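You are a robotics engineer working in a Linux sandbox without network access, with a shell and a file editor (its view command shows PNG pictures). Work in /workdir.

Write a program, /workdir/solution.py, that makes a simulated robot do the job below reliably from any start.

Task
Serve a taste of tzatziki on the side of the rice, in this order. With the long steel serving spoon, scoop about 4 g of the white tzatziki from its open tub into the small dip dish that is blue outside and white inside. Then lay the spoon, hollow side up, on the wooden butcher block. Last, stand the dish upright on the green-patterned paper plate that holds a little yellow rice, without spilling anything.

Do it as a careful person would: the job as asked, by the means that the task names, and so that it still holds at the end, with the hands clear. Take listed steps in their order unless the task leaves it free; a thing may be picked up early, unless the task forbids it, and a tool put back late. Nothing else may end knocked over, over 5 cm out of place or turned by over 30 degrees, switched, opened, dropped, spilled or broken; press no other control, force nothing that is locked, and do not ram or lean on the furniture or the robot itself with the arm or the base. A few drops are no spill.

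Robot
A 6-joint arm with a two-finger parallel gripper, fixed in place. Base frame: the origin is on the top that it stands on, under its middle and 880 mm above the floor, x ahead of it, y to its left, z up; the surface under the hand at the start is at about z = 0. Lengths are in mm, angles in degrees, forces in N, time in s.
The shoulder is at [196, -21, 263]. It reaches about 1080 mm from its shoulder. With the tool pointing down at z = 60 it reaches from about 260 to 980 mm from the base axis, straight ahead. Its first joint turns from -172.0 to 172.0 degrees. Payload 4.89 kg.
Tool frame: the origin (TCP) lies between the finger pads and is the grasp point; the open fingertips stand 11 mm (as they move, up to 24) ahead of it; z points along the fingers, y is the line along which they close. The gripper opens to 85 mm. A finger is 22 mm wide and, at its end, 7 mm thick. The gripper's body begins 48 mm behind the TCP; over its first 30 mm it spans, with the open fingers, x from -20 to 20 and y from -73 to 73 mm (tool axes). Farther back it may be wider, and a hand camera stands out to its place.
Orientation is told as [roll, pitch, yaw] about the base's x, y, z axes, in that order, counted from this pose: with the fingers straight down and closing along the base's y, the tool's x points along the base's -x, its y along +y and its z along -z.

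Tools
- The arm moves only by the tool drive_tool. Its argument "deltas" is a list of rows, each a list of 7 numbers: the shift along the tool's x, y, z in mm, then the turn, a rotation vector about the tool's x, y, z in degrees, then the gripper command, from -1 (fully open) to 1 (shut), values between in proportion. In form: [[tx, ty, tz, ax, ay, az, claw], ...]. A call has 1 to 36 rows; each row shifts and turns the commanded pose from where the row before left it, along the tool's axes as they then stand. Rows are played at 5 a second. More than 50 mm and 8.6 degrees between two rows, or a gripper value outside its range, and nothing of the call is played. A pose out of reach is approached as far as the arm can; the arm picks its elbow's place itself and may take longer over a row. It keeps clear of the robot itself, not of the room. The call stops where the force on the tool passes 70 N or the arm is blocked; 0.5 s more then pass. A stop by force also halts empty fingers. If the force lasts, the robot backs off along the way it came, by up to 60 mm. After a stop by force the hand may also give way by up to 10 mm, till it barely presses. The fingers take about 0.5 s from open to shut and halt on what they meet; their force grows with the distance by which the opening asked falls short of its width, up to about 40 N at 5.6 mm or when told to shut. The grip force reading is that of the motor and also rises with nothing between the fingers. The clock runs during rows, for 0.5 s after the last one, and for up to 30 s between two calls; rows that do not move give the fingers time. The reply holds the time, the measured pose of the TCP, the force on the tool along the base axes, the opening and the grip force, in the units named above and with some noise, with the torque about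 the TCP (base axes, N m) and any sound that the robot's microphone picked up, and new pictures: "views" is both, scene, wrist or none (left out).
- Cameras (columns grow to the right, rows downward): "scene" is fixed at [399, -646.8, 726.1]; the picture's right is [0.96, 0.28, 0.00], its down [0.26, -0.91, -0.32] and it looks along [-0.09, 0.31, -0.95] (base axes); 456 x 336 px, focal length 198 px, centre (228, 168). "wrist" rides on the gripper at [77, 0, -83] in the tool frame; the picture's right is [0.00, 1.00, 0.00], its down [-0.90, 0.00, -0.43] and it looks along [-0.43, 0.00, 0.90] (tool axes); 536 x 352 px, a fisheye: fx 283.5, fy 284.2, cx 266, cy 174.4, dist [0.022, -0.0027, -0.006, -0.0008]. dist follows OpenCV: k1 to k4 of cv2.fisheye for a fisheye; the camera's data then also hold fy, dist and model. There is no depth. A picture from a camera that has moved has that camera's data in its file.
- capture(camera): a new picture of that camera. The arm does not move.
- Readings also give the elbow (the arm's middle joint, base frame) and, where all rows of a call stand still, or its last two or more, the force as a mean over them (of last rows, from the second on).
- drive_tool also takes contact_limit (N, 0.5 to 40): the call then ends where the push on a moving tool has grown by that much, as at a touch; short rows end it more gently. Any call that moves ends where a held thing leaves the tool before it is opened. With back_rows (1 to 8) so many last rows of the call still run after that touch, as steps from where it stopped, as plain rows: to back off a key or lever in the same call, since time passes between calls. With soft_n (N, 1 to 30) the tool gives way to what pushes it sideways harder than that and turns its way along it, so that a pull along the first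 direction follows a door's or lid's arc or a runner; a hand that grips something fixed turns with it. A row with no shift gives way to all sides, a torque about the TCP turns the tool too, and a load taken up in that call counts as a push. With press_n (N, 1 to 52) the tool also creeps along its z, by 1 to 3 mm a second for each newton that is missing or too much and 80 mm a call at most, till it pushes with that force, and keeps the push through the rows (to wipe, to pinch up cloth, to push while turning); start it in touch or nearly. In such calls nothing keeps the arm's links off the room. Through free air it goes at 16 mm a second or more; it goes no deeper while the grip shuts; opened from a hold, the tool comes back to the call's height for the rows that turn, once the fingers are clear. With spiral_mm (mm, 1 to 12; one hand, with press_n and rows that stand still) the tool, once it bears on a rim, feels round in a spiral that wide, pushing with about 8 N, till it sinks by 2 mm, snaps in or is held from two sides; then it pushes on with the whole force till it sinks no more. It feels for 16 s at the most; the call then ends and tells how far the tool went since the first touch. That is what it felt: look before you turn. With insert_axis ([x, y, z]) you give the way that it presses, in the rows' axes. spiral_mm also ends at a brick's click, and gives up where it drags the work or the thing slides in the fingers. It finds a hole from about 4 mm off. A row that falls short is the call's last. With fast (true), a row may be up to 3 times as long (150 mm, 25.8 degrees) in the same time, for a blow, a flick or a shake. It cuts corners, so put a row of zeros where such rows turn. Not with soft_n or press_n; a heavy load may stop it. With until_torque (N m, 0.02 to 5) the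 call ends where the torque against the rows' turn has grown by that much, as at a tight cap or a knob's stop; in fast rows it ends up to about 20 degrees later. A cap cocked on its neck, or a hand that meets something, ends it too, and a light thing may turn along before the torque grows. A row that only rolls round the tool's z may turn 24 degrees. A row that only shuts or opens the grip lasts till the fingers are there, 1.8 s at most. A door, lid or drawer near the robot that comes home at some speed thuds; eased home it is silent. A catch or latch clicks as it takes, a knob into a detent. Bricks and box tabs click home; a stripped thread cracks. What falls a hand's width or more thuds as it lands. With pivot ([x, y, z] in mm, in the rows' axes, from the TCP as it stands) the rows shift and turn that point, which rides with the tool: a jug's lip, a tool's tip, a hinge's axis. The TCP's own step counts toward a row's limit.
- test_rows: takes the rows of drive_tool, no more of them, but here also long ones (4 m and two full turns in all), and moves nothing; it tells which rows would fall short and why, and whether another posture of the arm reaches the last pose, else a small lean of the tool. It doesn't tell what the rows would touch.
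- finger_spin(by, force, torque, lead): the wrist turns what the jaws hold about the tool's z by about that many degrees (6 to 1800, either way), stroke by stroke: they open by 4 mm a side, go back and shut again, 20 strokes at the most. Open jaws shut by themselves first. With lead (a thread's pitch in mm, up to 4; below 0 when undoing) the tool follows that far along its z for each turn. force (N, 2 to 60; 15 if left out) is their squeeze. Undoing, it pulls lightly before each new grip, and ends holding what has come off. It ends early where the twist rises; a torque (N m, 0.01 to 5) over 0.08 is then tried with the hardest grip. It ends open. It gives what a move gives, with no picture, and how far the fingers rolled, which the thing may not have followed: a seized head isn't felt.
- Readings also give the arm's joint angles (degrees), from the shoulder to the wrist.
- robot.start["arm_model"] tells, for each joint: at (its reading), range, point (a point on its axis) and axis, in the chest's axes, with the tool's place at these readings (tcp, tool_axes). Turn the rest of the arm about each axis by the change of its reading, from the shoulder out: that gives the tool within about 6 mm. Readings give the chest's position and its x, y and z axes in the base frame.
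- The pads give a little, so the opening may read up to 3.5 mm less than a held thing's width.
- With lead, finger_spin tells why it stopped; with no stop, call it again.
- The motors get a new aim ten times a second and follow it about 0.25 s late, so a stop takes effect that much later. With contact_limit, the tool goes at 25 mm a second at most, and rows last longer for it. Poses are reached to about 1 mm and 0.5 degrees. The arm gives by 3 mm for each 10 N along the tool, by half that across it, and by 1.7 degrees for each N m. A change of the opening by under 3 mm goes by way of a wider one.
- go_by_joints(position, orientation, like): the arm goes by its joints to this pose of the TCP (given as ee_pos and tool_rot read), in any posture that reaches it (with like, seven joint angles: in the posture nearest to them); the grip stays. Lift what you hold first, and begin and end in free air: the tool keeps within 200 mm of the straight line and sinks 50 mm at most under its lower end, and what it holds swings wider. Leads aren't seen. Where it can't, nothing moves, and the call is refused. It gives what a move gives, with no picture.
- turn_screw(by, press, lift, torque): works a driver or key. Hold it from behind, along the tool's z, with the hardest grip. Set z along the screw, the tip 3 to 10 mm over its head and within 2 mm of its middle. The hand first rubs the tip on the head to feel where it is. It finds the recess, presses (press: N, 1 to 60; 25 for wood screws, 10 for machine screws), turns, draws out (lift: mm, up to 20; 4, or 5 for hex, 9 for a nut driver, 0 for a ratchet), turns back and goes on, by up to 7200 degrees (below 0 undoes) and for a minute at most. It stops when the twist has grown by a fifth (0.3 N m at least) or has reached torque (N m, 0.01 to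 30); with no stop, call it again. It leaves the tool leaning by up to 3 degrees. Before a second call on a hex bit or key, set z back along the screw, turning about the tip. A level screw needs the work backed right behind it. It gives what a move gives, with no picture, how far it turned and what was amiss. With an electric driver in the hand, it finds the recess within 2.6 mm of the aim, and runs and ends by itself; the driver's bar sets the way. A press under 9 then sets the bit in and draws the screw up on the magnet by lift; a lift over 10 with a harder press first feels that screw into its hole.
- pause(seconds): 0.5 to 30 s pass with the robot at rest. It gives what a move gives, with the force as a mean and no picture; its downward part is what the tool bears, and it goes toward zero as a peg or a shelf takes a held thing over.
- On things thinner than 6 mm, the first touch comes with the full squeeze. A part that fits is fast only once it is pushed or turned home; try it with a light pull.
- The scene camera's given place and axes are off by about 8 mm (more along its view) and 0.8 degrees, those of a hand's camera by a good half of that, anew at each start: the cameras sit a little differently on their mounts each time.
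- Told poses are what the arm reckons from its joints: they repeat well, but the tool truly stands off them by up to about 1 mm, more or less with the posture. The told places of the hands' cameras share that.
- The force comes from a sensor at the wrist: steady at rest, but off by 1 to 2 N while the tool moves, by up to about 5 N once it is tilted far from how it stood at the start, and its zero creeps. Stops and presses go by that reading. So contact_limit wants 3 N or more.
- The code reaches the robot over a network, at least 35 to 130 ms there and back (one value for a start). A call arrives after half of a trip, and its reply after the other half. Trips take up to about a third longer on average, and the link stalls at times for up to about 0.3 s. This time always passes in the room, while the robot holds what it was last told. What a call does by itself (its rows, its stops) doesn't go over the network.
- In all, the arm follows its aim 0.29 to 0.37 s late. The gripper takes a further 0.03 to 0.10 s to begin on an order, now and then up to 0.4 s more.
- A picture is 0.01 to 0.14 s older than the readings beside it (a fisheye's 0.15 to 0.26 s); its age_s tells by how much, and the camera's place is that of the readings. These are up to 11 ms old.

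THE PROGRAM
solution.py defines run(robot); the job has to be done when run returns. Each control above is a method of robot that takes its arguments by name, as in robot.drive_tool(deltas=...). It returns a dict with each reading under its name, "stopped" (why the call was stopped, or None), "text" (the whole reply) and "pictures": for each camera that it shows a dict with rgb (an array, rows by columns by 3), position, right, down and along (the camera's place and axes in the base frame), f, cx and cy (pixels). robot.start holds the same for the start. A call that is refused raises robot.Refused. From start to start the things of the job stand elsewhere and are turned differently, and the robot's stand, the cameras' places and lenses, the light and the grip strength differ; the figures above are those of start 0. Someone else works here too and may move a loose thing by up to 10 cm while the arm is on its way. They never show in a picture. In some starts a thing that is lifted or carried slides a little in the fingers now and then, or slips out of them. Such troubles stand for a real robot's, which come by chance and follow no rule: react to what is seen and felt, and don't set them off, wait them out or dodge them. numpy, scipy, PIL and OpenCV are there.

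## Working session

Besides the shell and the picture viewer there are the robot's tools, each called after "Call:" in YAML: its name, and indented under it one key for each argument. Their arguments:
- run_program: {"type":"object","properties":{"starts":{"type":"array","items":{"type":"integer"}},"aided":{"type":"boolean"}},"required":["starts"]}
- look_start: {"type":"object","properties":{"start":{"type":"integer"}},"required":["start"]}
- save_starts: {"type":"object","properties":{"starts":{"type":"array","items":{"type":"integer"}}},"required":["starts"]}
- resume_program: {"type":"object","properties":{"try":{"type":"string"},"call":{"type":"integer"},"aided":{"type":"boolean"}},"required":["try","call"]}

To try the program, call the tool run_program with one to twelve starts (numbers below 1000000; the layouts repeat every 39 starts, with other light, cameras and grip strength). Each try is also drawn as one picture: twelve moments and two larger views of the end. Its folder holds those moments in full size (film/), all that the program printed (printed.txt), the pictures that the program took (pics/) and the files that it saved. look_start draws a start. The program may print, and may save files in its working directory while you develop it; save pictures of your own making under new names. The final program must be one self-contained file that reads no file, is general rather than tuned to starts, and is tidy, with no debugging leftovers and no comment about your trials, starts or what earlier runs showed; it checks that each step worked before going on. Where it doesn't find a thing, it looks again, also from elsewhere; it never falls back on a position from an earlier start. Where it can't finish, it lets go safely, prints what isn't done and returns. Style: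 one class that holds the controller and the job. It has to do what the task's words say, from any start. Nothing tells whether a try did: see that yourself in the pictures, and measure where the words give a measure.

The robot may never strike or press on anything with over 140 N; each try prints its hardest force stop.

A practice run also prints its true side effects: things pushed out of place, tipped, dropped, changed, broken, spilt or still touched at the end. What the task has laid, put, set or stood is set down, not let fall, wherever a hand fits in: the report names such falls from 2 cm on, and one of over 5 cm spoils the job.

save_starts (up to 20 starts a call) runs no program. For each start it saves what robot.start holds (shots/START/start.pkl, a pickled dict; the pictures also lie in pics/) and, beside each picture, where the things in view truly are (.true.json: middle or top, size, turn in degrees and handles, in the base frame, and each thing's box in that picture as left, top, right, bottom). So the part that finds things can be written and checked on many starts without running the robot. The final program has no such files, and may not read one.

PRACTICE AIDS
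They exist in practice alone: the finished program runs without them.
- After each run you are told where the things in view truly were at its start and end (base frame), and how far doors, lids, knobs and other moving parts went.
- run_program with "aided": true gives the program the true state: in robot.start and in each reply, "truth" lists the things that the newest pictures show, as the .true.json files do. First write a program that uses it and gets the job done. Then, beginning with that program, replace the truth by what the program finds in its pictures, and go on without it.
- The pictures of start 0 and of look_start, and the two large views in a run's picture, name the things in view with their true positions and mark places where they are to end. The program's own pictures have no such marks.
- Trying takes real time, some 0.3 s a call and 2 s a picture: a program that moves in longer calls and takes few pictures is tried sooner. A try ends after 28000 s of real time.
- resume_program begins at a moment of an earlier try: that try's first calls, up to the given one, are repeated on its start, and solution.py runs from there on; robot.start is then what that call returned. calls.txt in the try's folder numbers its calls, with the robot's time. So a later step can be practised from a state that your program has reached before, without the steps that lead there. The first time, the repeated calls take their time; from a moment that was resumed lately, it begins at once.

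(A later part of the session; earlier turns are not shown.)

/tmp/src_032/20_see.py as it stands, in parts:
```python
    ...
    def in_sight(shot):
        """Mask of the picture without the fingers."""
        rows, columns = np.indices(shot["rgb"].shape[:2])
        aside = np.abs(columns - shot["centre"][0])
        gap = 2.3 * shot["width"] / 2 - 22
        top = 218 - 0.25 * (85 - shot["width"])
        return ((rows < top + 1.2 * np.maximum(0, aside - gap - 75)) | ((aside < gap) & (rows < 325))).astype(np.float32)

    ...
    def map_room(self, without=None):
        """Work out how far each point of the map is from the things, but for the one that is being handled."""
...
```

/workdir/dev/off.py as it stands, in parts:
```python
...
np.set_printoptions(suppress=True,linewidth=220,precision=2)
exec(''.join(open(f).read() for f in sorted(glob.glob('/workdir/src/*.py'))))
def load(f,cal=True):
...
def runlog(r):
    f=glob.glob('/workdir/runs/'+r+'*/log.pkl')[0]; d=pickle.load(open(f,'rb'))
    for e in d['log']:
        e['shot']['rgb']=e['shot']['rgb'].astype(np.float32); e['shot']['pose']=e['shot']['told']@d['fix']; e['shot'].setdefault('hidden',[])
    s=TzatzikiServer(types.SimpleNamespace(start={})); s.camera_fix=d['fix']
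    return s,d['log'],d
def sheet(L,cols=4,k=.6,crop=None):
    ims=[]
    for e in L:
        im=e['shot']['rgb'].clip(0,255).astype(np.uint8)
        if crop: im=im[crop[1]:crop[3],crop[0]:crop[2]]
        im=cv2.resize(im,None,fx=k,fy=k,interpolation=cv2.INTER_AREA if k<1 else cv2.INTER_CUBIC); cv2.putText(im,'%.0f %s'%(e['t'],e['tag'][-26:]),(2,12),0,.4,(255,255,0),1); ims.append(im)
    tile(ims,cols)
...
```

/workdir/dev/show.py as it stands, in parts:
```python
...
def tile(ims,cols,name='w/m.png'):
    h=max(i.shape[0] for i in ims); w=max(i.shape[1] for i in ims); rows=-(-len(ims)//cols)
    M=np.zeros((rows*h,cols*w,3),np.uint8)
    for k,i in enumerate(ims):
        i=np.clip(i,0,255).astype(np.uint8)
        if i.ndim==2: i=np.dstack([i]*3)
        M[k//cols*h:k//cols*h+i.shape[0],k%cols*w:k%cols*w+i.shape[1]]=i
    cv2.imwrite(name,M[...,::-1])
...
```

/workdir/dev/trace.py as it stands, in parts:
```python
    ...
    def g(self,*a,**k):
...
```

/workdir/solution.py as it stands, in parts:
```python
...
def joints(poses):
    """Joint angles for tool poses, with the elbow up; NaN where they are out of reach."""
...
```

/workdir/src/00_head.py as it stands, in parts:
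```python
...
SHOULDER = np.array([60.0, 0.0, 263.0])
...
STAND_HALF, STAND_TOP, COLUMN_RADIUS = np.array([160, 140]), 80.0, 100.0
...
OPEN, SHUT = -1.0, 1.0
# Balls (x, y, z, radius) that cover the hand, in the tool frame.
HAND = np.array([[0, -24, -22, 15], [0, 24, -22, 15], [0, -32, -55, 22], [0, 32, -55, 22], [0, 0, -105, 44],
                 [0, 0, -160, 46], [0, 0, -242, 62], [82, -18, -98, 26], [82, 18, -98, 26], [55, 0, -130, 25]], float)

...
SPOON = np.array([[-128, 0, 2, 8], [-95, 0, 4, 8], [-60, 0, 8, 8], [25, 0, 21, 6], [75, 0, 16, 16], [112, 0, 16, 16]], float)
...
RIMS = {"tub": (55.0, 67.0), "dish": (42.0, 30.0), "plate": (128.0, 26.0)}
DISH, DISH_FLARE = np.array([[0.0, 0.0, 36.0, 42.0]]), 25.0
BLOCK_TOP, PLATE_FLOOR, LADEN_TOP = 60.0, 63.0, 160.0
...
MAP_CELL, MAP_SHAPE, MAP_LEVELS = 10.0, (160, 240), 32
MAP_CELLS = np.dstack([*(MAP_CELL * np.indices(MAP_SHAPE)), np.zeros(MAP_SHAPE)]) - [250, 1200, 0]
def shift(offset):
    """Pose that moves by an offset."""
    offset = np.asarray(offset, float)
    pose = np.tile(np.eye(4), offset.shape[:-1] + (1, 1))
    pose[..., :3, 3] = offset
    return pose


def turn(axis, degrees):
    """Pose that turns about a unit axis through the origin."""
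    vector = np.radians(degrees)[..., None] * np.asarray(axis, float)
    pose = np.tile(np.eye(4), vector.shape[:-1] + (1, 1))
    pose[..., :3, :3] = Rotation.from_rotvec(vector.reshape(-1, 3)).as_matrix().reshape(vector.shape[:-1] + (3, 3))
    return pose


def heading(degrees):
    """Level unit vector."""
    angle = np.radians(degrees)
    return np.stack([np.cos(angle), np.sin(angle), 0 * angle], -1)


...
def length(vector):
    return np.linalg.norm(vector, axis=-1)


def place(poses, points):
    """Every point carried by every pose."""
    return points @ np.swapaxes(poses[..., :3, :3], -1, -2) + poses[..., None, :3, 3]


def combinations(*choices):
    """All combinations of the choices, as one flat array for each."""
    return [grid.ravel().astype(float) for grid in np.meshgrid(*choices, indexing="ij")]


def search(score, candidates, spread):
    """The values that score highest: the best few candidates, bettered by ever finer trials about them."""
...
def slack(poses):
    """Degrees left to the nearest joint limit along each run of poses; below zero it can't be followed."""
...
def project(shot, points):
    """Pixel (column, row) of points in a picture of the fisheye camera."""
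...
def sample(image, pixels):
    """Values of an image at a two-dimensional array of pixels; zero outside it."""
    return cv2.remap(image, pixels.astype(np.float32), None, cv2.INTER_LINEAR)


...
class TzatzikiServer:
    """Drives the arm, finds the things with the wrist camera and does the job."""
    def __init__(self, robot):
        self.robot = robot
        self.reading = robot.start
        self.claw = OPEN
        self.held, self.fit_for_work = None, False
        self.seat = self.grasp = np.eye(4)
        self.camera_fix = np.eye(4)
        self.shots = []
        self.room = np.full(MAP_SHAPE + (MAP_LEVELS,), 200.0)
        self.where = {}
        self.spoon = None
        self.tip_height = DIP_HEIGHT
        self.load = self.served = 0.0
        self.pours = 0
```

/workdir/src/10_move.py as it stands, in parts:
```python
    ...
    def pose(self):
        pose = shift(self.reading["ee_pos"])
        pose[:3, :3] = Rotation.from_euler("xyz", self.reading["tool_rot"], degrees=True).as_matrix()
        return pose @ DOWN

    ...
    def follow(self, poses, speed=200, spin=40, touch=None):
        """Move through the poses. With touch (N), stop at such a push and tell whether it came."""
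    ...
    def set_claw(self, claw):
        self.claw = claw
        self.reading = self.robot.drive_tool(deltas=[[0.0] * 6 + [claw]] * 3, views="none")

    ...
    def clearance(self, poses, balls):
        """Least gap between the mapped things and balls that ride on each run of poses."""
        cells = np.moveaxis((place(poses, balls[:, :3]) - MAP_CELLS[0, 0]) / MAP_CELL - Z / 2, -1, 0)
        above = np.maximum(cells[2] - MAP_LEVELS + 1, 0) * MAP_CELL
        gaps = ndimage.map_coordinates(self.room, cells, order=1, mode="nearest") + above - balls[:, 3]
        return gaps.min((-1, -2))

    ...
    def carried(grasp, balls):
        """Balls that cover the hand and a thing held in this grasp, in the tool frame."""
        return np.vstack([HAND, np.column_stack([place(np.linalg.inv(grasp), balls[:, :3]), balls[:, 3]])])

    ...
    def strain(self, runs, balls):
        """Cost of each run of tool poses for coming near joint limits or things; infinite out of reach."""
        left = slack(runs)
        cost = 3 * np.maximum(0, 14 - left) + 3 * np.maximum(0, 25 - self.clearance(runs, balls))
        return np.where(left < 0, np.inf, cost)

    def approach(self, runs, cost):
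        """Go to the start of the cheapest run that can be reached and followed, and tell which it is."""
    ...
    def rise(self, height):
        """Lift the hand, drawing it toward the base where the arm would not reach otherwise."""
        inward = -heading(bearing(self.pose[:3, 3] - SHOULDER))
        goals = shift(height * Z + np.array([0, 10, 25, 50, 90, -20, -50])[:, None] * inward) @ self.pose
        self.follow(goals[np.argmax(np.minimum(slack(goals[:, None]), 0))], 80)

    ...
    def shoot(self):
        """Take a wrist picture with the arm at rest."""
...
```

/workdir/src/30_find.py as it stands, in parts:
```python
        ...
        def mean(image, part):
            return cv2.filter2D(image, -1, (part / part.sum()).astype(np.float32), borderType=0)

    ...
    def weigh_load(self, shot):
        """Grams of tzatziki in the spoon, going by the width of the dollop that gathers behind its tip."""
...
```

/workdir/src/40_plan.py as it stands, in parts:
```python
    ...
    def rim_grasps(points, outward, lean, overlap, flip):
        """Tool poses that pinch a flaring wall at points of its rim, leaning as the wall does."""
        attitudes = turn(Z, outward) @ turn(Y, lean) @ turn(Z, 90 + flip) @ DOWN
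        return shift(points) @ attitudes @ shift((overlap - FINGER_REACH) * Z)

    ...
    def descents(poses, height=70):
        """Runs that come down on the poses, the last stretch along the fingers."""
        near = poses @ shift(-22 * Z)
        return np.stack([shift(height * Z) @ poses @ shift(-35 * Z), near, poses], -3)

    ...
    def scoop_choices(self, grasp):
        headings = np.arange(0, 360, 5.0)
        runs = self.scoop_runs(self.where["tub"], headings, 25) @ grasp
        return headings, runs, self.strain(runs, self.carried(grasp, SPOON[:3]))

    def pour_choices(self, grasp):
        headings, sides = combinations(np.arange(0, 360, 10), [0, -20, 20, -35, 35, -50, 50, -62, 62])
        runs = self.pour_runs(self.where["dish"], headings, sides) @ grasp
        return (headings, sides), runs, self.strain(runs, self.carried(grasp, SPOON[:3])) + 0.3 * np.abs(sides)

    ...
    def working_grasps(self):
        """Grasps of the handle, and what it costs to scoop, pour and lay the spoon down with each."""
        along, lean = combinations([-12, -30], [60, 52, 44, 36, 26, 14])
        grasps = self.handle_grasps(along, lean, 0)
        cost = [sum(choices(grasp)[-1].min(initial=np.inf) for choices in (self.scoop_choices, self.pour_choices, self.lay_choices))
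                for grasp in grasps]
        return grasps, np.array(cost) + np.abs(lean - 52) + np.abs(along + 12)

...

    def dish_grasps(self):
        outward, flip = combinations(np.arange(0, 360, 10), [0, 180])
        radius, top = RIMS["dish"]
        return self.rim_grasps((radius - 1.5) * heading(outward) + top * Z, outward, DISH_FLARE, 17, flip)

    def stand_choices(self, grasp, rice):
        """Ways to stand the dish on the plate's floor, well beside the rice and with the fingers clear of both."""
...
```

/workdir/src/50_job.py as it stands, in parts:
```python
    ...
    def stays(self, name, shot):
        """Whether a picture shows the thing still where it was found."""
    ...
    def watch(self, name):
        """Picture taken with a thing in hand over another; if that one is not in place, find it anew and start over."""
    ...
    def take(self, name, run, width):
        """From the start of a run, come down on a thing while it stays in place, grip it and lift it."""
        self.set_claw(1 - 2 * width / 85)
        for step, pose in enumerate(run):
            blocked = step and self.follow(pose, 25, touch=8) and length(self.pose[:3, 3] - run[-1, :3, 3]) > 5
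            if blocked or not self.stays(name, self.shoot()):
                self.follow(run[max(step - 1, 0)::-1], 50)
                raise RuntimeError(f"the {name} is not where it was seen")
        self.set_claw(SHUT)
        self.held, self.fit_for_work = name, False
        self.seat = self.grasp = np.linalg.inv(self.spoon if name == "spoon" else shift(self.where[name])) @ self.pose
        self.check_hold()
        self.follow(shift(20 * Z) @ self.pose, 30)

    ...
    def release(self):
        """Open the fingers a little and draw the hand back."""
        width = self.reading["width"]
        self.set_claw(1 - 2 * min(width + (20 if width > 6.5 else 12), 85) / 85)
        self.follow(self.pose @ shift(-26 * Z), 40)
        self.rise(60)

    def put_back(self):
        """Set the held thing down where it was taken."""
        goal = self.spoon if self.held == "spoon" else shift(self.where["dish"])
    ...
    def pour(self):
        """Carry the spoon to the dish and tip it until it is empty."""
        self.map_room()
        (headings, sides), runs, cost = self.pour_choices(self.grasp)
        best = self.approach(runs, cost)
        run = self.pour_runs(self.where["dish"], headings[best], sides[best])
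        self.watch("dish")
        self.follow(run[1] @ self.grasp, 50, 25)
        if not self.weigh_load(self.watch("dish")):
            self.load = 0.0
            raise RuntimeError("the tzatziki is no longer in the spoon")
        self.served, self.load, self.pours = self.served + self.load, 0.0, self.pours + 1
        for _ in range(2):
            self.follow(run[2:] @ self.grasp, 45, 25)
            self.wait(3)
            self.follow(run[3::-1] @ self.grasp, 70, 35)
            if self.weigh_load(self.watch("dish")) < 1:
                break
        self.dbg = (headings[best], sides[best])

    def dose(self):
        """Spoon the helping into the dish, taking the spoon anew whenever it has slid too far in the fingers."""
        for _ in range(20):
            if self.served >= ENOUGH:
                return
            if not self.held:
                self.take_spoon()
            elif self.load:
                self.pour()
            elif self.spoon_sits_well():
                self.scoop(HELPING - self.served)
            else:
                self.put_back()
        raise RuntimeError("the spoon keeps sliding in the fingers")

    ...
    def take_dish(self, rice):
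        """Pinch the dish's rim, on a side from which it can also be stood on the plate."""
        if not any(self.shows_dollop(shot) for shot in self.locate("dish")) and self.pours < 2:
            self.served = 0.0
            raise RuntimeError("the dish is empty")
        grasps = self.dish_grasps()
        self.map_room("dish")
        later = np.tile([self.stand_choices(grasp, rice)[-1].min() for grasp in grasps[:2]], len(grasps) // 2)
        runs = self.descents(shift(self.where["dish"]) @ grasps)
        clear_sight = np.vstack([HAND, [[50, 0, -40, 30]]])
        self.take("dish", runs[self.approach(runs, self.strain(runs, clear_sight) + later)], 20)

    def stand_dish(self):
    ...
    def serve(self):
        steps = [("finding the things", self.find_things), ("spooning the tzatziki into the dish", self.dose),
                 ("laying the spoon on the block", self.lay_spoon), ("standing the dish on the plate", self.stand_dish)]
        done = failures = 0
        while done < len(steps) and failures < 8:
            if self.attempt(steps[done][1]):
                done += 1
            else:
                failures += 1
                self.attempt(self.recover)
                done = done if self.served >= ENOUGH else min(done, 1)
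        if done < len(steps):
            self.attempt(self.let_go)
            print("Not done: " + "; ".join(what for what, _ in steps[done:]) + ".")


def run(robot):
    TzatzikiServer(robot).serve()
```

View /workdir/w/m.png

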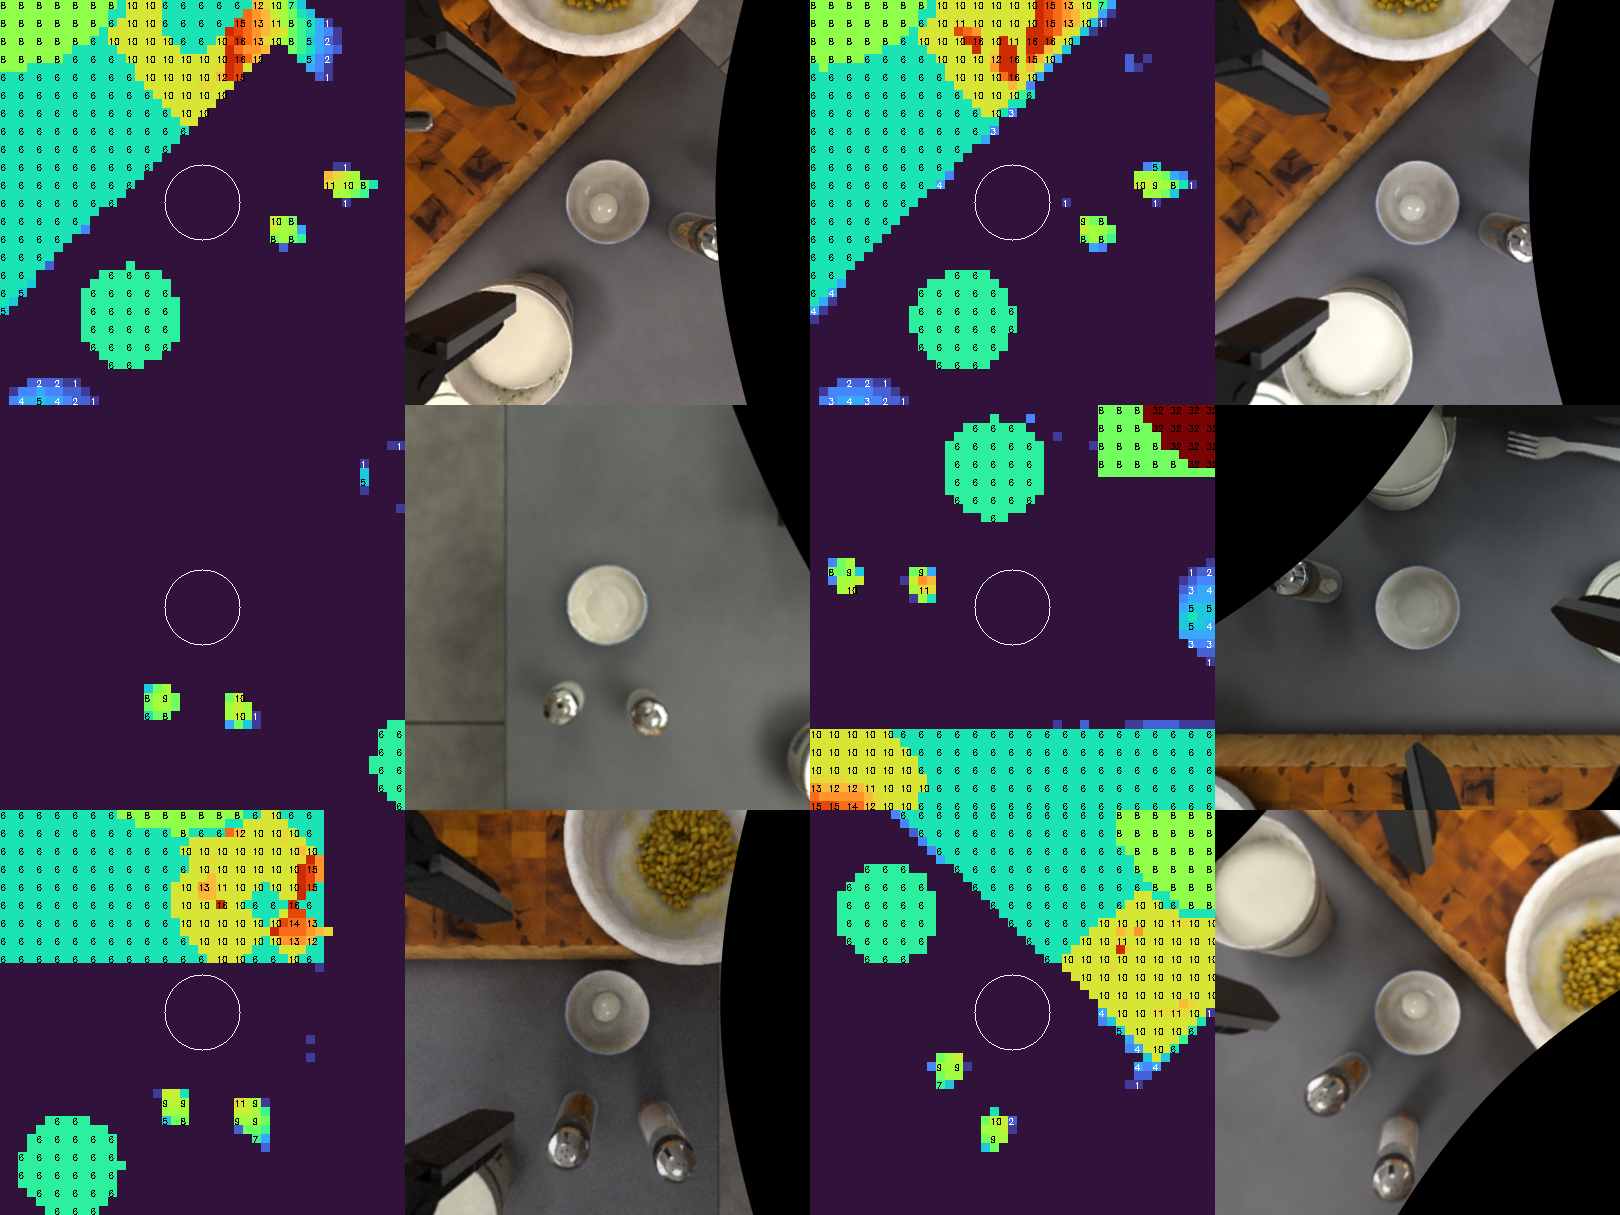

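```bash
cd /workdir; cat > /tmp/b.py <<'E'
exec(open('dev/off.py').read())
ims=[]
for r in ('028_start2','028_start42','032_start2','032_start39','032_start42','033_start42','033_start76','033_start78','033_start79','033_start97','033_start112','033_start119'):
    s,L,d=runlog(r)
    e=[e for e in L if e['held']=='dish'][-1]; sh=e['shot']
    c=np.log(cv2.GaussianBlur(sh['rgb'],(0,0),.7)+12); blue=(c[...,2]-c[...,0]); br=c.mean(-1); sight=s.in_sight(sh)
    G=e['tool']; g=e['grasp']; sp=heading(np.arange(0,360,4.)); sgn=np.sign(g[2,1])
    def poses(v): return G@shift(14*Z)@shift(v[:,:3])@turn(X,sgn*v[:,3])@turn(Y,v[:,4])@shift(-14*Z)@np.linalg.inv(g)
    def score(v):
        P=poses(v); a,b=(project(sh,place(P,rr*sp+30*Z)) for rr in (41.5,39.5))
        return ((np.clip(sample(blue,a)-sample(blue,b),-.3,.3)+.5*np.clip(sample(br,b)-sample(br,a),-.3,.3))*sample(sight,a)).mean(-1)
    best=search(score,np.column_stack(combinations(0,[-3,0,3],np.arange(-4,12,2),np.arange(-20,30,2),np.arange(-12,13,3))),[.7,.7,1,1.2,1.2])
    P=poses(best[None])[0]
    print(r,'w',sh['width'],'lean',np.degrees(np.arccos(-g[2,2])).round(),best,'tilt',np.degrees(np.arccos(P[2,2])).round(1),'centre drop',(P[2,3]-(G@np.linalg.inv(g))[2,3]).round(1),score(best[None]))
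    im=sh['rgb'].astype(np.uint8).copy()
    for p in project(sh,place(P,42*sp+30*Z)): cv2.circle(im,tuple(p.round().astype(int)),1,(255,0,0),-1)
    ims.append(im[120:330,90:446])
tile(ims,4)
E
python /tmp/b.py
```

```text
028_start2 w 3.9 lean 25.0 [-0.98  2.67  2.02 -6.35  5.38] tilt 8.0 centre drop 1.7 [0.11]
028_start42 w 5.1 lean 25.0 [ -0.38  -0.35   4.11 -11.03  -0.93] tilt 11.2 centre drop 4.0 [0.2]
032_start2 w 10.5 lean 25.0 [ 0.05  3.02  2.52 -6.76  0.08] tilt 7.0 centre drop 3.6 [0.12]
032_start39 w 9.1 lean 25.0 [ 0.62  3.66  5.13 -9.49 -1.54] tilt 9.8 centre drop 3.3 [0.18]
032_start42 w 9.6 lean 25.0 [-0.73 -0.8   1.75 -1.24  6.99] tilt 6.3 centre drop -0.2 [0.12]
033_start42 w 4.5 lean 25.0 [-0.43  1.44  6.74 -7.46 11.51] tilt 12.2 centre drop -1.2 [0.13]
033_start76 w 10.3 lean 25.0 [-0.78 -2.53  5.3  -3.65  7.36] tilt 7.2 centre drop -1.1 [0.12]
033_start78 w 9.6 lean 25.0 [ 0.94  3.66  2.15 -8.77 -1.11] tilt 8.7 centre drop 5.5 [0.16]
033_start79 w 10.0 lean 25.0 [-1.47 -1.82 -1.26 -2.33  4.89] tilt 4.7 centre drop 3.6 [0.11]
033_start97 w 4.0 lean 25.0 [-0.6   1.9  12.26 -7.36  7.71] tilt 9.7 centre drop -6.6 [0.13]
033_start112 w 4.4 lean 25.0 [  0.4   -0.15   8.62 -10.39  -0.49] tilt 10.5 centre drop -0.6 [0.22]
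033_start119 w 5.3 lean 25.0 [-0.35 -0.72  7.96 -5.66  6.72] tilt 8.2 centre drop -3.6 [0.12]
```

View /workdir/w/m.png

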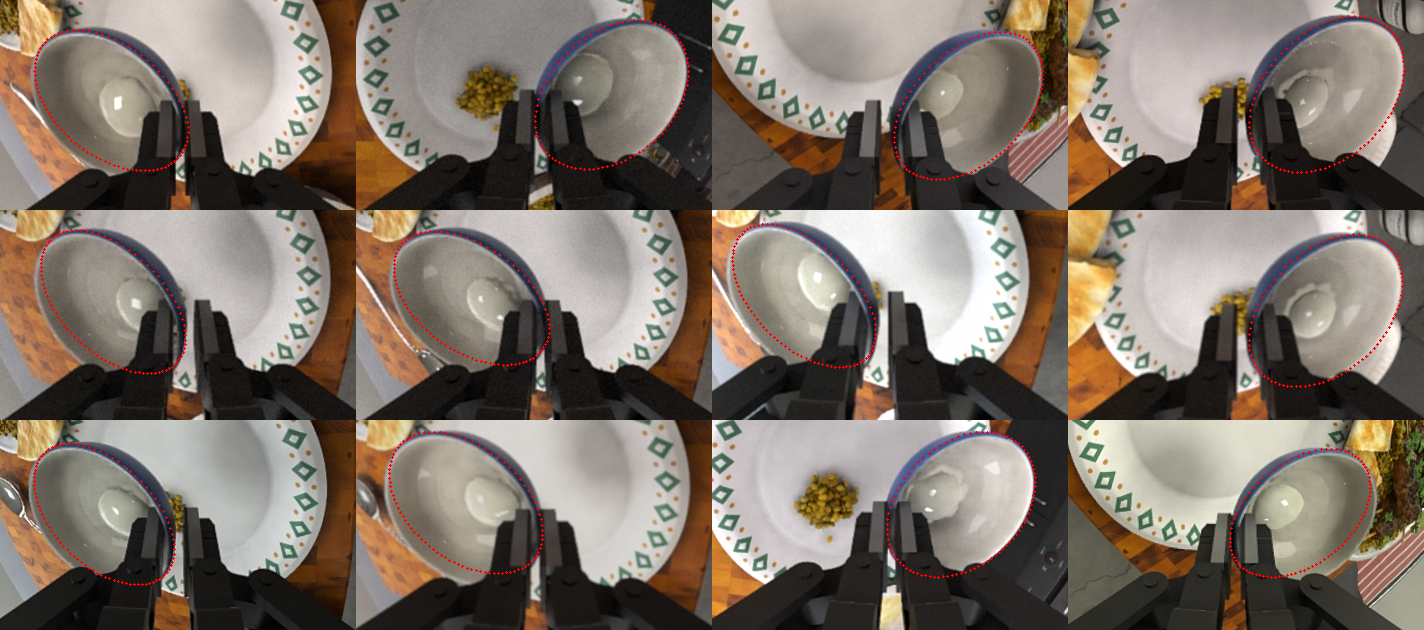

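```bash
cd /workdir; grep -n "rim_grasps((radius" runs/028_start2/solution.py; awk '$2>104 && $2<114' runs/033_start79/calls.txt | cut -c1-100; cat > /tmp/b.py <<'E'
exec(open('dev/off.py').read())
ims=[]
for r in ('033_start79','033_start119','033_start42','033_start78','033_start76','033_start82','033_start97'):
    s,L,d=runlog(r)
    for k,e in enumerate(L):
        if e['tag'].endswith('take_spoon/take') and not L[k+1]['tag'].endswith('take'):
            g=np.linalg.inv(e['spoon'])@e['tool']; print(r,e['t'],g[:3,3],'lean',np.degrees(np.arccos(-g[2,2])).round(1),'tool z',e['tool'][2,3],joints(e['tool']).round(0)); ims.append(e)
sheet(ims[:8],4,1.2,(110,60,420,340))
E
python /tmp/b.py
```

```text
746:        return self.rim_grasps((radius - 1.5) * heading(outward) + top * Z, outward, DISH_FLARE, 14, flip)
59 104.5 s drive_tool
60 104.5 s capture
61 106.5 s drive_tool
62 106.5 s capture
63 108.0 s drive_tool
64 109.7 s drive_tool
65 111.2 s drive_tool
66 111.9 s drive_tool
67 112.0 s test_rows
033_start79 106.5 [-23.78   1.14  26.16] lean 51.9 tool z 26.4 [ -6.  32. 137. 133.  51.  40.]
033_start79 137.5 [-23.99   1.32  26.1 ] lean 52.2 tool z 26.3 [ -8.  32. 137. 132.  51.  39.]
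033_start79 167.5 [-24.61  -0.54  25.7 ] lean 52.2 tool z 25.7 [ -9.  32. 137. 130.  52.  37.]
033_start79 195.4 [-23.42  -0.13  26.25] lean 52.2 tool z 26.4 [-10.  32. 137. 130.  52.  37.]
033_start119 111.4 [-20.29  -2.07  26.92] lean 44.3 tool z 27.2 [-12.  41. 124. 161.  46.  84.]
033_start119 145.8 [-20.98  -1.86  26.27] lean 44.1 tool z 26.6 [-13.  41. 125. 161.  46.  85.]
033_start42 110.6 [-24.46  -0.74  25.93] lean 51.7 tool z 26.0 [-27.  77.  55. 183.  79. 171.]
033_start42 172.8 [-24.37  -0.26  25.63] lean 52.3 tool z 25.7 [-27.  77.  55. 184.  78. 171.]
033_start78 165.3 [-24.14   1.95  25.34] lean 52.1 tool z 25.8 [-85.  63.  86. 186.  50. 138.]
033_start76 248.1 [-24.43  -0.56  25.86] lean 51.9 tool z 25.9 [-68.  57.  99. 180.  42. 121.]
033_start82 156.0 [-24.31  -0.48  25.85] lean 52.1 tool z 26.1 [  37.   86.   27.  138.  138. -122.]
033_start97 154.4 [-23.99  -0.66  26.25] lean 51.8 tool z 26.4 [ -59.   90.   16.  119.  141. -107.]
```

View /workdir/w/m.png

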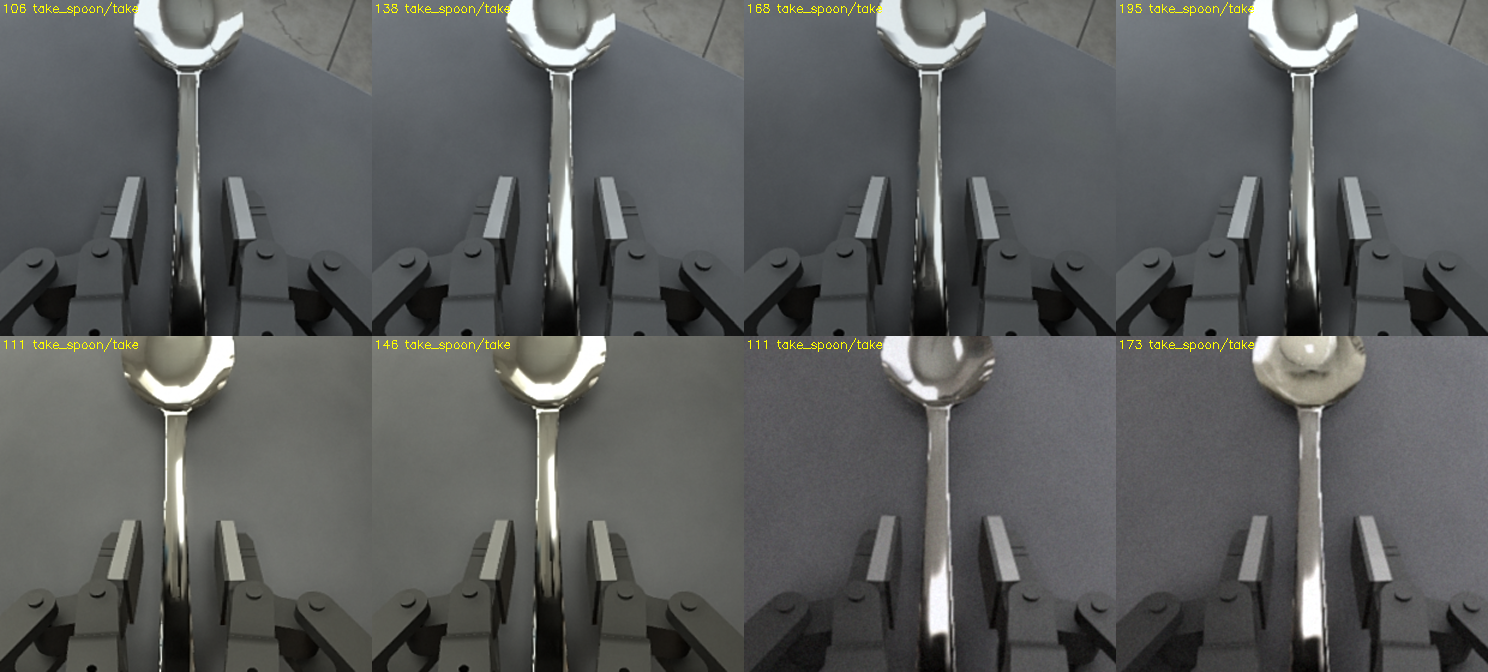

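```bash
cd /workdir; cp -r src /tmp/src_033; cat > dev/ed.py <<'E'
def sub(f,a,b):
    t=open(f).read(); assert t.count(a)==1,(f,a,t.count(a)); open(f,'w').write(t.replace(a,b))
H,M,S,F,P,J=['/workdir/src/'+n for n in '00_head.py 10_move.py 20_see.py 30_find.py 40_plan.py 50_job.py'.split()]
E
python - <<'E'
exec(open('dev/ed.py').read())
sub(H,'''HAND = np.array([[0, -24, -22, 15], [0, 24, -22, 15], [0, -32, -55, 22], [0, 32, -55, 22], [0, 0, -105, 44],
                 [0, 0, -160, 46], [0, 0, -242, 62], [82, -18, -98, 26], [82, 18, -98, 26], [55, 0, -130, 25]], float)''',
'''HAND = np.array([[0, -20, -24, 14], [0, 20, -24, 14], [0, -36, -50, 17], [0, 36, -50, 17], [0, -53, -72, 17],
                 [0, 53, -72, 17], [0, 0, -60, 24], [0, 0, -105, 44], [0, 0, -160, 46], [0, 0, -242, 62],
                 [82, -18, -98, 26], [82, 18, -98, 26], [55, 0, -130, 25]], float)''')
sub(H,'DISH, DISH_FLARE = np.array([[0.0, 0.0, 36.0, 42.0]]), 25.0','DISH, DISH_FLARE = np.array([[0.0, 0.0, 36.0, 42.0]]), 17.0')
sub(H,'''        self.shots = []
''','''        self.shots, self.bumps = [], []
''')
sub(M,'''        left = slack(runs)
        cost = 3 * np.maximum(0, 14 - left) + 3 * np.maximum(0, 25 - self.clearance(runs, balls))
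''','''        left, gap = slack(runs), self.clearance(runs, balls)
        cost = 3 * np.maximum(0, 14 - left) + 3 * np.maximum(0, 25 - gap) + 10 * np.maximum(0, 3 - gap)
        for bump in self.bumps:
            cost += 5 * np.maximum(0, 40 - length(place(runs[:, -1], HAND[:, :3]) - place(bump, HAND[:, :3])).mean(-1))
''')
sub(P,'''    def dish_grasps(self):
        outward, flip = combinations(np.arange(0, 360, 10), [0, 180])
        radius, top = RIMS["dish"]
        return self.rim_grasps((radius - 1.5) * heading(outward) + top * Z, outward, DISH_FLARE, 17, flip)
''','''    def dish_grasps(self, rice):
        """Pinches of the dish's rim, more upright for tight spots, and what it costs to stand it on the plate with each."""
        outward, lean, flip = combinations(np.arange(0, 360, 10), [DISH_FLARE, DISH_FLARE - 10], [0, 180])
        radius, top = RIMS["dish"]
        grasps = self.rim_grasps((radius - 1.5) * heading(outward) + top * Z, outward, lean, 13.5, flip)
        later = np.tile([self.stand_choices(grasp, rice)[-1].min() for grasp in grasps[:4]], len(grasps) // 4)
        return grasps, later + 2.5 * (DISH_FLARE - lean)
''')
sub(J,'''        grasps = self.dish_grasps()
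        self.map_room("dish")
        later = np.tile([self.stand_choices(grasp, rice)[-1].min() for grasp in grasps[:2]], len(grasps) // 2)
        runs = self.descents(shift(self.where["dish"]) @ grasps)
        clear_sight = np.vstack([HAND, [[50, 0, -40, 30]]])
        self.take("dish", runs[self.approach(runs, self.strain(runs, clear_sight) + later)], 20)
''','''        self.map_room("dish")
        grasps, cost = self.dish_grasps(rice)
        runs = self.descents(shift(self.where["dish"]) @ grasps)
        self.take("dish", runs[self.approach(runs, cost + self.strain(runs, HAND))], 20)
''')
sub(J,'''            blocked = step and self.follow(pose, 25, touch=8) and length(self.pose[:3, 3] - run[-1, :3, 3]) > 5
            if blocked or not self.stays(name, self.shoot()):
                self.follow(run[max(step - 1, 0)::-1], 50)
                raise RuntimeError(f"the {name} is not where it was seen")
''','''            blocked = step and self.follow(pose, 25, touch=7) and length(self.pose[:3, 3] - run[-1, :3, 3]) > 5
            if blocked:
                self.bumps.append(run[-1])
            if blocked or not self.stays(name, self.shoot()):
                self.follow(run[max(step - 1, 0)::-1], 50)
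                raise RuntimeError(f"the way to the {name} is blocked" if blocked else f"the {name} is not where it was seen")
''')
sub(J,'''        self.rise(60)
        if not self.held:
            self.set_claw(OPEN)
''','''        if not self.held:
            self.set_claw(0.4)
        self.rise(60)
        if not self.held:
            self.set_claw(OPEN)
''')
sub(J,'failures < 8','failures < 12')
sub(J,'''        self.served, self.load, self.pours = self.served + self.load, 0.0, self.pours + 1
''','''        load = self.load
        self.served, self.load, self.pours = self.served + load, 0.0, self.pours + 1
''')
sub(J,'''if self.weigh_load(self.watch("dish")) < 1:''','''if not 1 < self.weigh_load(self.watch("dish")) < load + 1:''')
E
cat > dev/synth.py <<'E'
exec(open('/workdir/dev/off.py').read())
import json
def things(n):
    T={}
    for f in glob.glob('/workdir/shots/%d/**/*.true.json'%n,recursive=True):
        d=json.load(open(f))
        for x in (d if isinstance(d,list) else d.get('things',d)):
            if 'centre' in x: T[(x['name'],tuple(x['centre']))]=x
    return list(T.values())
def synth(n):
    T=things(n); s=TzatzikiServer(types.SimpleNamespace(start={})); h=np.zeros(MAP_SHAPE); by={x['name']:x for x in T}
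    lad=np.zeros(MAP_SHAPE,bool)
    for x in T:
        if 'size' not in x or x['name'] in('serving spoon','dip dish','tzatziki tub'): continue
        c,sz=np.array(x['centre']),np.array(x['size']); l=(MAP_CELLS-c)@turn(Z,x.get('yaw',0))[:3,:3]
        m=(length(l[...,:2])<sz[0]/2+3) if abs(sz[0]-sz[1])<6 else (np.abs(l[...,:2])<sz[:2]/2+3).all(-1)
        h[m]=np.maximum(h[m],c[2]+sz[2]/2)
        if x['name']=='butcher block': s.block=m
        elif c[2]>60: lad|=m
    s.free_wood=s.block&~lad
    h[(np.abs(MAP_CELLS[..., :2]) <= STAND_HALF).all(-1)] = STAND_TOP; h[length(MAP_CELLS[..., :2] - SHOULDER[:2]) < COLUMN_RADIUS] = 320
    s.heights=h
    for k,nn,z in(('tub','tzatziki tub',0),('dish','dip dish',0),('plate','paper plate',60)): s.where[k]=np.array([*by[nn]['centre'][:2],z],float)
    sp=by.get('serving spoon'); s.spoon=shift([*sp['centre'][:2],0])@turn(Z,sp['yaw']) if sp else None
    s.map_room(); return s,by
E
cat > /tmp/b.py <<'E'
exec(open('dev/synth.py').read())
for n in range(39):
    try: s,by=synth(n)
    except Exception as e: print(n,repr(e)); continue
    s.map_room('dish'); rice=s.where['plate'][None]+[30,0,0]
    g,c=s.dish_grasps(rice); runs=s.descents(shift(s.where['dish'])@g); c=c+s.strain(runs,HAND); k=c.argmin()
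    out='%2d dish cost %4.0f gap %3.0f slack %3.0f lean %2.0f'%(n,c[k],s.clearance(runs[k],HAND),slack(runs[k]),np.degrees(np.arccos(-g[k,2,2])))
    s.map_room(); G,cw=s.working_grasps(); gr=G[cw.argmin()]; b=s.carried(gr,SPOON[:3])
    (H_,S_),r,c=s.pour_choices(gr); k=c.argmin(); out+=' | work %3.0f lean %2.0f | pour gap %3.0f slack %3.0f side %3.0f'%(cw.min(),np.degrees(np.arccos(-gr[2,2])),s.clearance(r[k],b),slack(r[k]),S_[k])
    s.map_room('tub'); H_,r,c=s.scoop_choices(gr); k=c.argmin(); out+=' | scoop gap %3.0f slack %3.0f'%(s.clearance(r[k],b),slack(r[k]))
    print(out,[k for k in('paper bowl','salt shaker','pepper shaker') if k not in by])
E
python /tmp/b.py
```

```text
 0 dish cost  258 gap -11 slack   9 lean 17 | work  10 lean 52 | pour gap  58 slack  29 side  35 | scoop gap  62 slack  35 ['paper bowl', 'salt shaker', 'pepper shaker']
 1 dish cost    0 gap  37 slack  14 lean 17 | work   6 lean 52 | pour gap  88 slack  15 side -20 | scoop gap 153 slack  15 ['paper bowl', 'salt shaker', 'pepper shaker']
 2 dish cost    0 gap  65 slack  15 lean 17 | work   6 lean 52 | pour gap  82 slack  16 side -20 | scoop gap  38 slack  16 []
 3 dish cost    0 gap  26 slack  38 lean 17 | work   6 lean 52 | pour gap  39 slack  24 side  20 | scoop gap  78 slack  18 ['paper bowl', 'salt shaker', 'pepper shaker']
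 4 dish cost   22 gap  18 slack  37 lean 17 | work  12 lean 52 | pour gap  39 slack  26 side -20 | scoop gap  62 slack  37 ['paper bowl', 'salt shaker', 'pepper shaker']
 5 dish cost    0 gap  27 slack  20 lean 17 | work   9 lean 52 | pour gap  39 slack  24 side  20 | scoop gap  72 slack  35 ['paper bowl', 'salt shaker', 'pepper shaker']
 6 dish cost    0 gap  28 slack  38 lean 17 | work   6 lean 52 | pour gap  39 slack  28 side  20 | scoop gap  62 slack  18 ['salt shaker', 'pepper shaker']
 7 dish cost    0 gap  27 slack  26 lean 17 | work  12 lean 52 | pour gap  39 slack  25 side -20 | scoop gap  63 slack  35 ['paper bowl', 'salt shaker', 'pepper shaker']
 8 dish cost    0 gap  35 slack  40 lean 17 | work   0 lean 52 | pour gap  39 slack  21 side   0 | scoop gap  78 slack  19 ['salt shaker', 'pepper shaker']
 9 dish cost    0 gap 156 slack  16 lean 17 | work  10 lean 52 | pour gap 115 slack  15 side -35 | scoop gap 115 slack  14 ['salt shaker', 'pepper shaker']
10 dish cost    0 gap  90 slack  16 lean 17 | work   6 lean 52 | pour gap 100 slack  16 side -20 | scoop gap  33 slack  15 []
11 dish cost    0 gap  69 slack  15 lean 17 | work   6 lean 52 | pour gap  83 slack  16 side -20 | scoop gap  33 slack  16 []
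12 dish cost    0 gap 146 slack  15 lean 17 | work   6 lean 52 | pour gap  34 slack  14 side  20 | scoop gap 133 slack  16 ['paper bowl', 'salt shaker', 'pepper shaker']
13 dish cost    0 gap  31 slack  16 lean 17 | work   0 lean 52 | pour gap 127 slack  17 side   0 | scoop gap 175 slack  16 ['paper bowl', 'salt shaker', 'pepper shaker']
14 dish cost    0 gap  63 slack  28 lean 17 | work   0 lean 52 | pour gap 115 slack  14 side   0 | scoop gap  33 slack  14 ['salt shaker']
15 dish cost  227 gap  -7 slack   3 lean 17 | work  13 lean 52 | pour gap  60 slack  29 side  35 | scoop gap  62 slack  34 ['salt shaker', 'pepper shaker']
16 dish cost    0 gap  60 slack  15 lean 17 | work   6 lean 52 | pour gap  60 slack  17 side -20 | scoop gap  34 slack  16 []
17 dish cost    0 gap 168 slack  26 lean 17 | work   1 lean 52 | pour gap  64 slack  14 side   0 | scoop gap 122 slack  16 ['paper bowl', 'salt shaker', 'pepper shaker']
18 dish cost    0 gap  26 slack  21 lean 17 | work   9 lean 52 | pour gap  39 slack  25 side  20 | scoop gap  62 slack  35 ['paper bowl', 'salt shaker', 'pepper shaker']
19 dish cost   12 gap  21 slack  38 lean 17 | work   9 lean 52 | pour gap  39 slack  21 side  20 | scoop gap  62 slack  35 ['salt shaker', 'pepper shaker']
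20 dish cost    4 gap 121 slack  13 lean 17 | work   9 lean 52 | pour gap  32 slack  15 side  20 | scoop gap 128 slack  15 ['paper bowl', 'salt shaker', 'pepper shaker']
21 dish cost    0 gap  30 slack  38 lean 17 | work   9 lean 52 | pour gap  39 slack  21 side  20 | scoop gap  67 slack  36 ['paper bowl', 'salt shaker', 'pepper shaker']
22 dish cost    0 gap  66 slack  15 lean 17 | work   5 lean 52 | pour gap 113 slack  12 side   0 | scoop gap  34 slack  15 []
23 dish cost    0 gap  30 slack  30 lean 17 | work   9 lean 52 | pour gap  39 slack  22 side  20 | scoop gap  81 slack  21 ['paper bowl', 'salt shaker', 'pepper shaker']
24 dish cost    0 gap  27 slack  20 lean 17 | work   9 lean 52 | pour gap  39 slack  24 side  20 | scoop gap  62 slack  34 ['paper bowl', 'salt shaker', 'pepper shaker']
25 dish cost    0 gap 162 slack  16 lean 17 | work   6 lean 52 | pour gap  57 slack  16 side  20 | scoop gap 128 slack  15 ['paper bowl', 'salt shaker', 'pepper shaker']
26 dish cost    0 gap  76 slack  16 lean 17 | work   6 lean 52 | pour gap  27 slack  14 side  20 | scoop gap  37 slack  15 []
27 dish cost    0 gap  61 slack  15 lean 17 | work   6 lean 52 | pour gap  36 slack  15 side  20 | scoop gap  35 slack  16 []
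28 dish cost    0 gap 185 slack  24 lean 17 | work   4 lean 52 | pour gap  74 slack  13 side   0 | scoop gap 127 slack  15 ['paper bowl', 'salt shaker', 'pepper shaker']
29 dish cost   29 gap  32 slack   4 lean 17 | work  10 lean 52 | pour gap  29 slack  22 side  35 | scoop gap  62 slack  15 ['paper bowl', 'salt shaker', 'pepper shaker']
30 dish cost    0 gap  31 slack  30 lean 17 | work   9 lean 52 | pour gap  39 slack  19 side  20 | scoop gap  76 slack  29 ['salt shaker', 'pepper shaker']
31 dish cost    0 gap  80 slack  15 lean 17 | work   6 lean 52 | pour gap  89 slack  14 side -20 | scoop gap  92 slack  15 []
32 dish cost    0 gap 106 slack  15 lean 17 | work   6 lean 52 | pour gap  98 slack  16 side -20 | scoop gap  36 slack  15 ['salt shaker']
33 dish cost    0 gap  27 slack  20 lean 17 | work   9 lean 52 | pour gap  39 slack  24 side  20 | scoop gap  65 slack  34 ['paper bowl', 'salt shaker', 'pepper shaker']
34 dish cost    5 gap  23 slack  37 lean 17 | work  12 lean 52 | pour gap  39 slack  26 side -20 | scoop gap  65 slack  31 ['paper bowl', 'salt shaker', 'pepper shaker']
35 dish cost    0 gap  75 slack  14 lean 17 | work   9 lean 52 | pour gap  38 slack  13 side  20 | scoop gap  35 slack  14 ['salt shaker']
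36 dish cost    0 gap  78 slack  14 lean 17 | work   6 lean 52 | pour gap  34 slack  16 side  20 | scoop gap  38 slack  14 []
37 dish cost  inf gap  60 slack -90 lean 17 | work  10 lean 52 | pour gap  44 slack  25 side  35 | scoop gap  76 slack  19 ['salt shaker', 'pepper shaker']
38 dish cost    0 gap  32 slack  23 lean 17 | work   0 lean 52 | pour gap  67 slack  15 side   0 | scoop gap  71 slack  16 ['salt shaker', 'pepper shaker']
```

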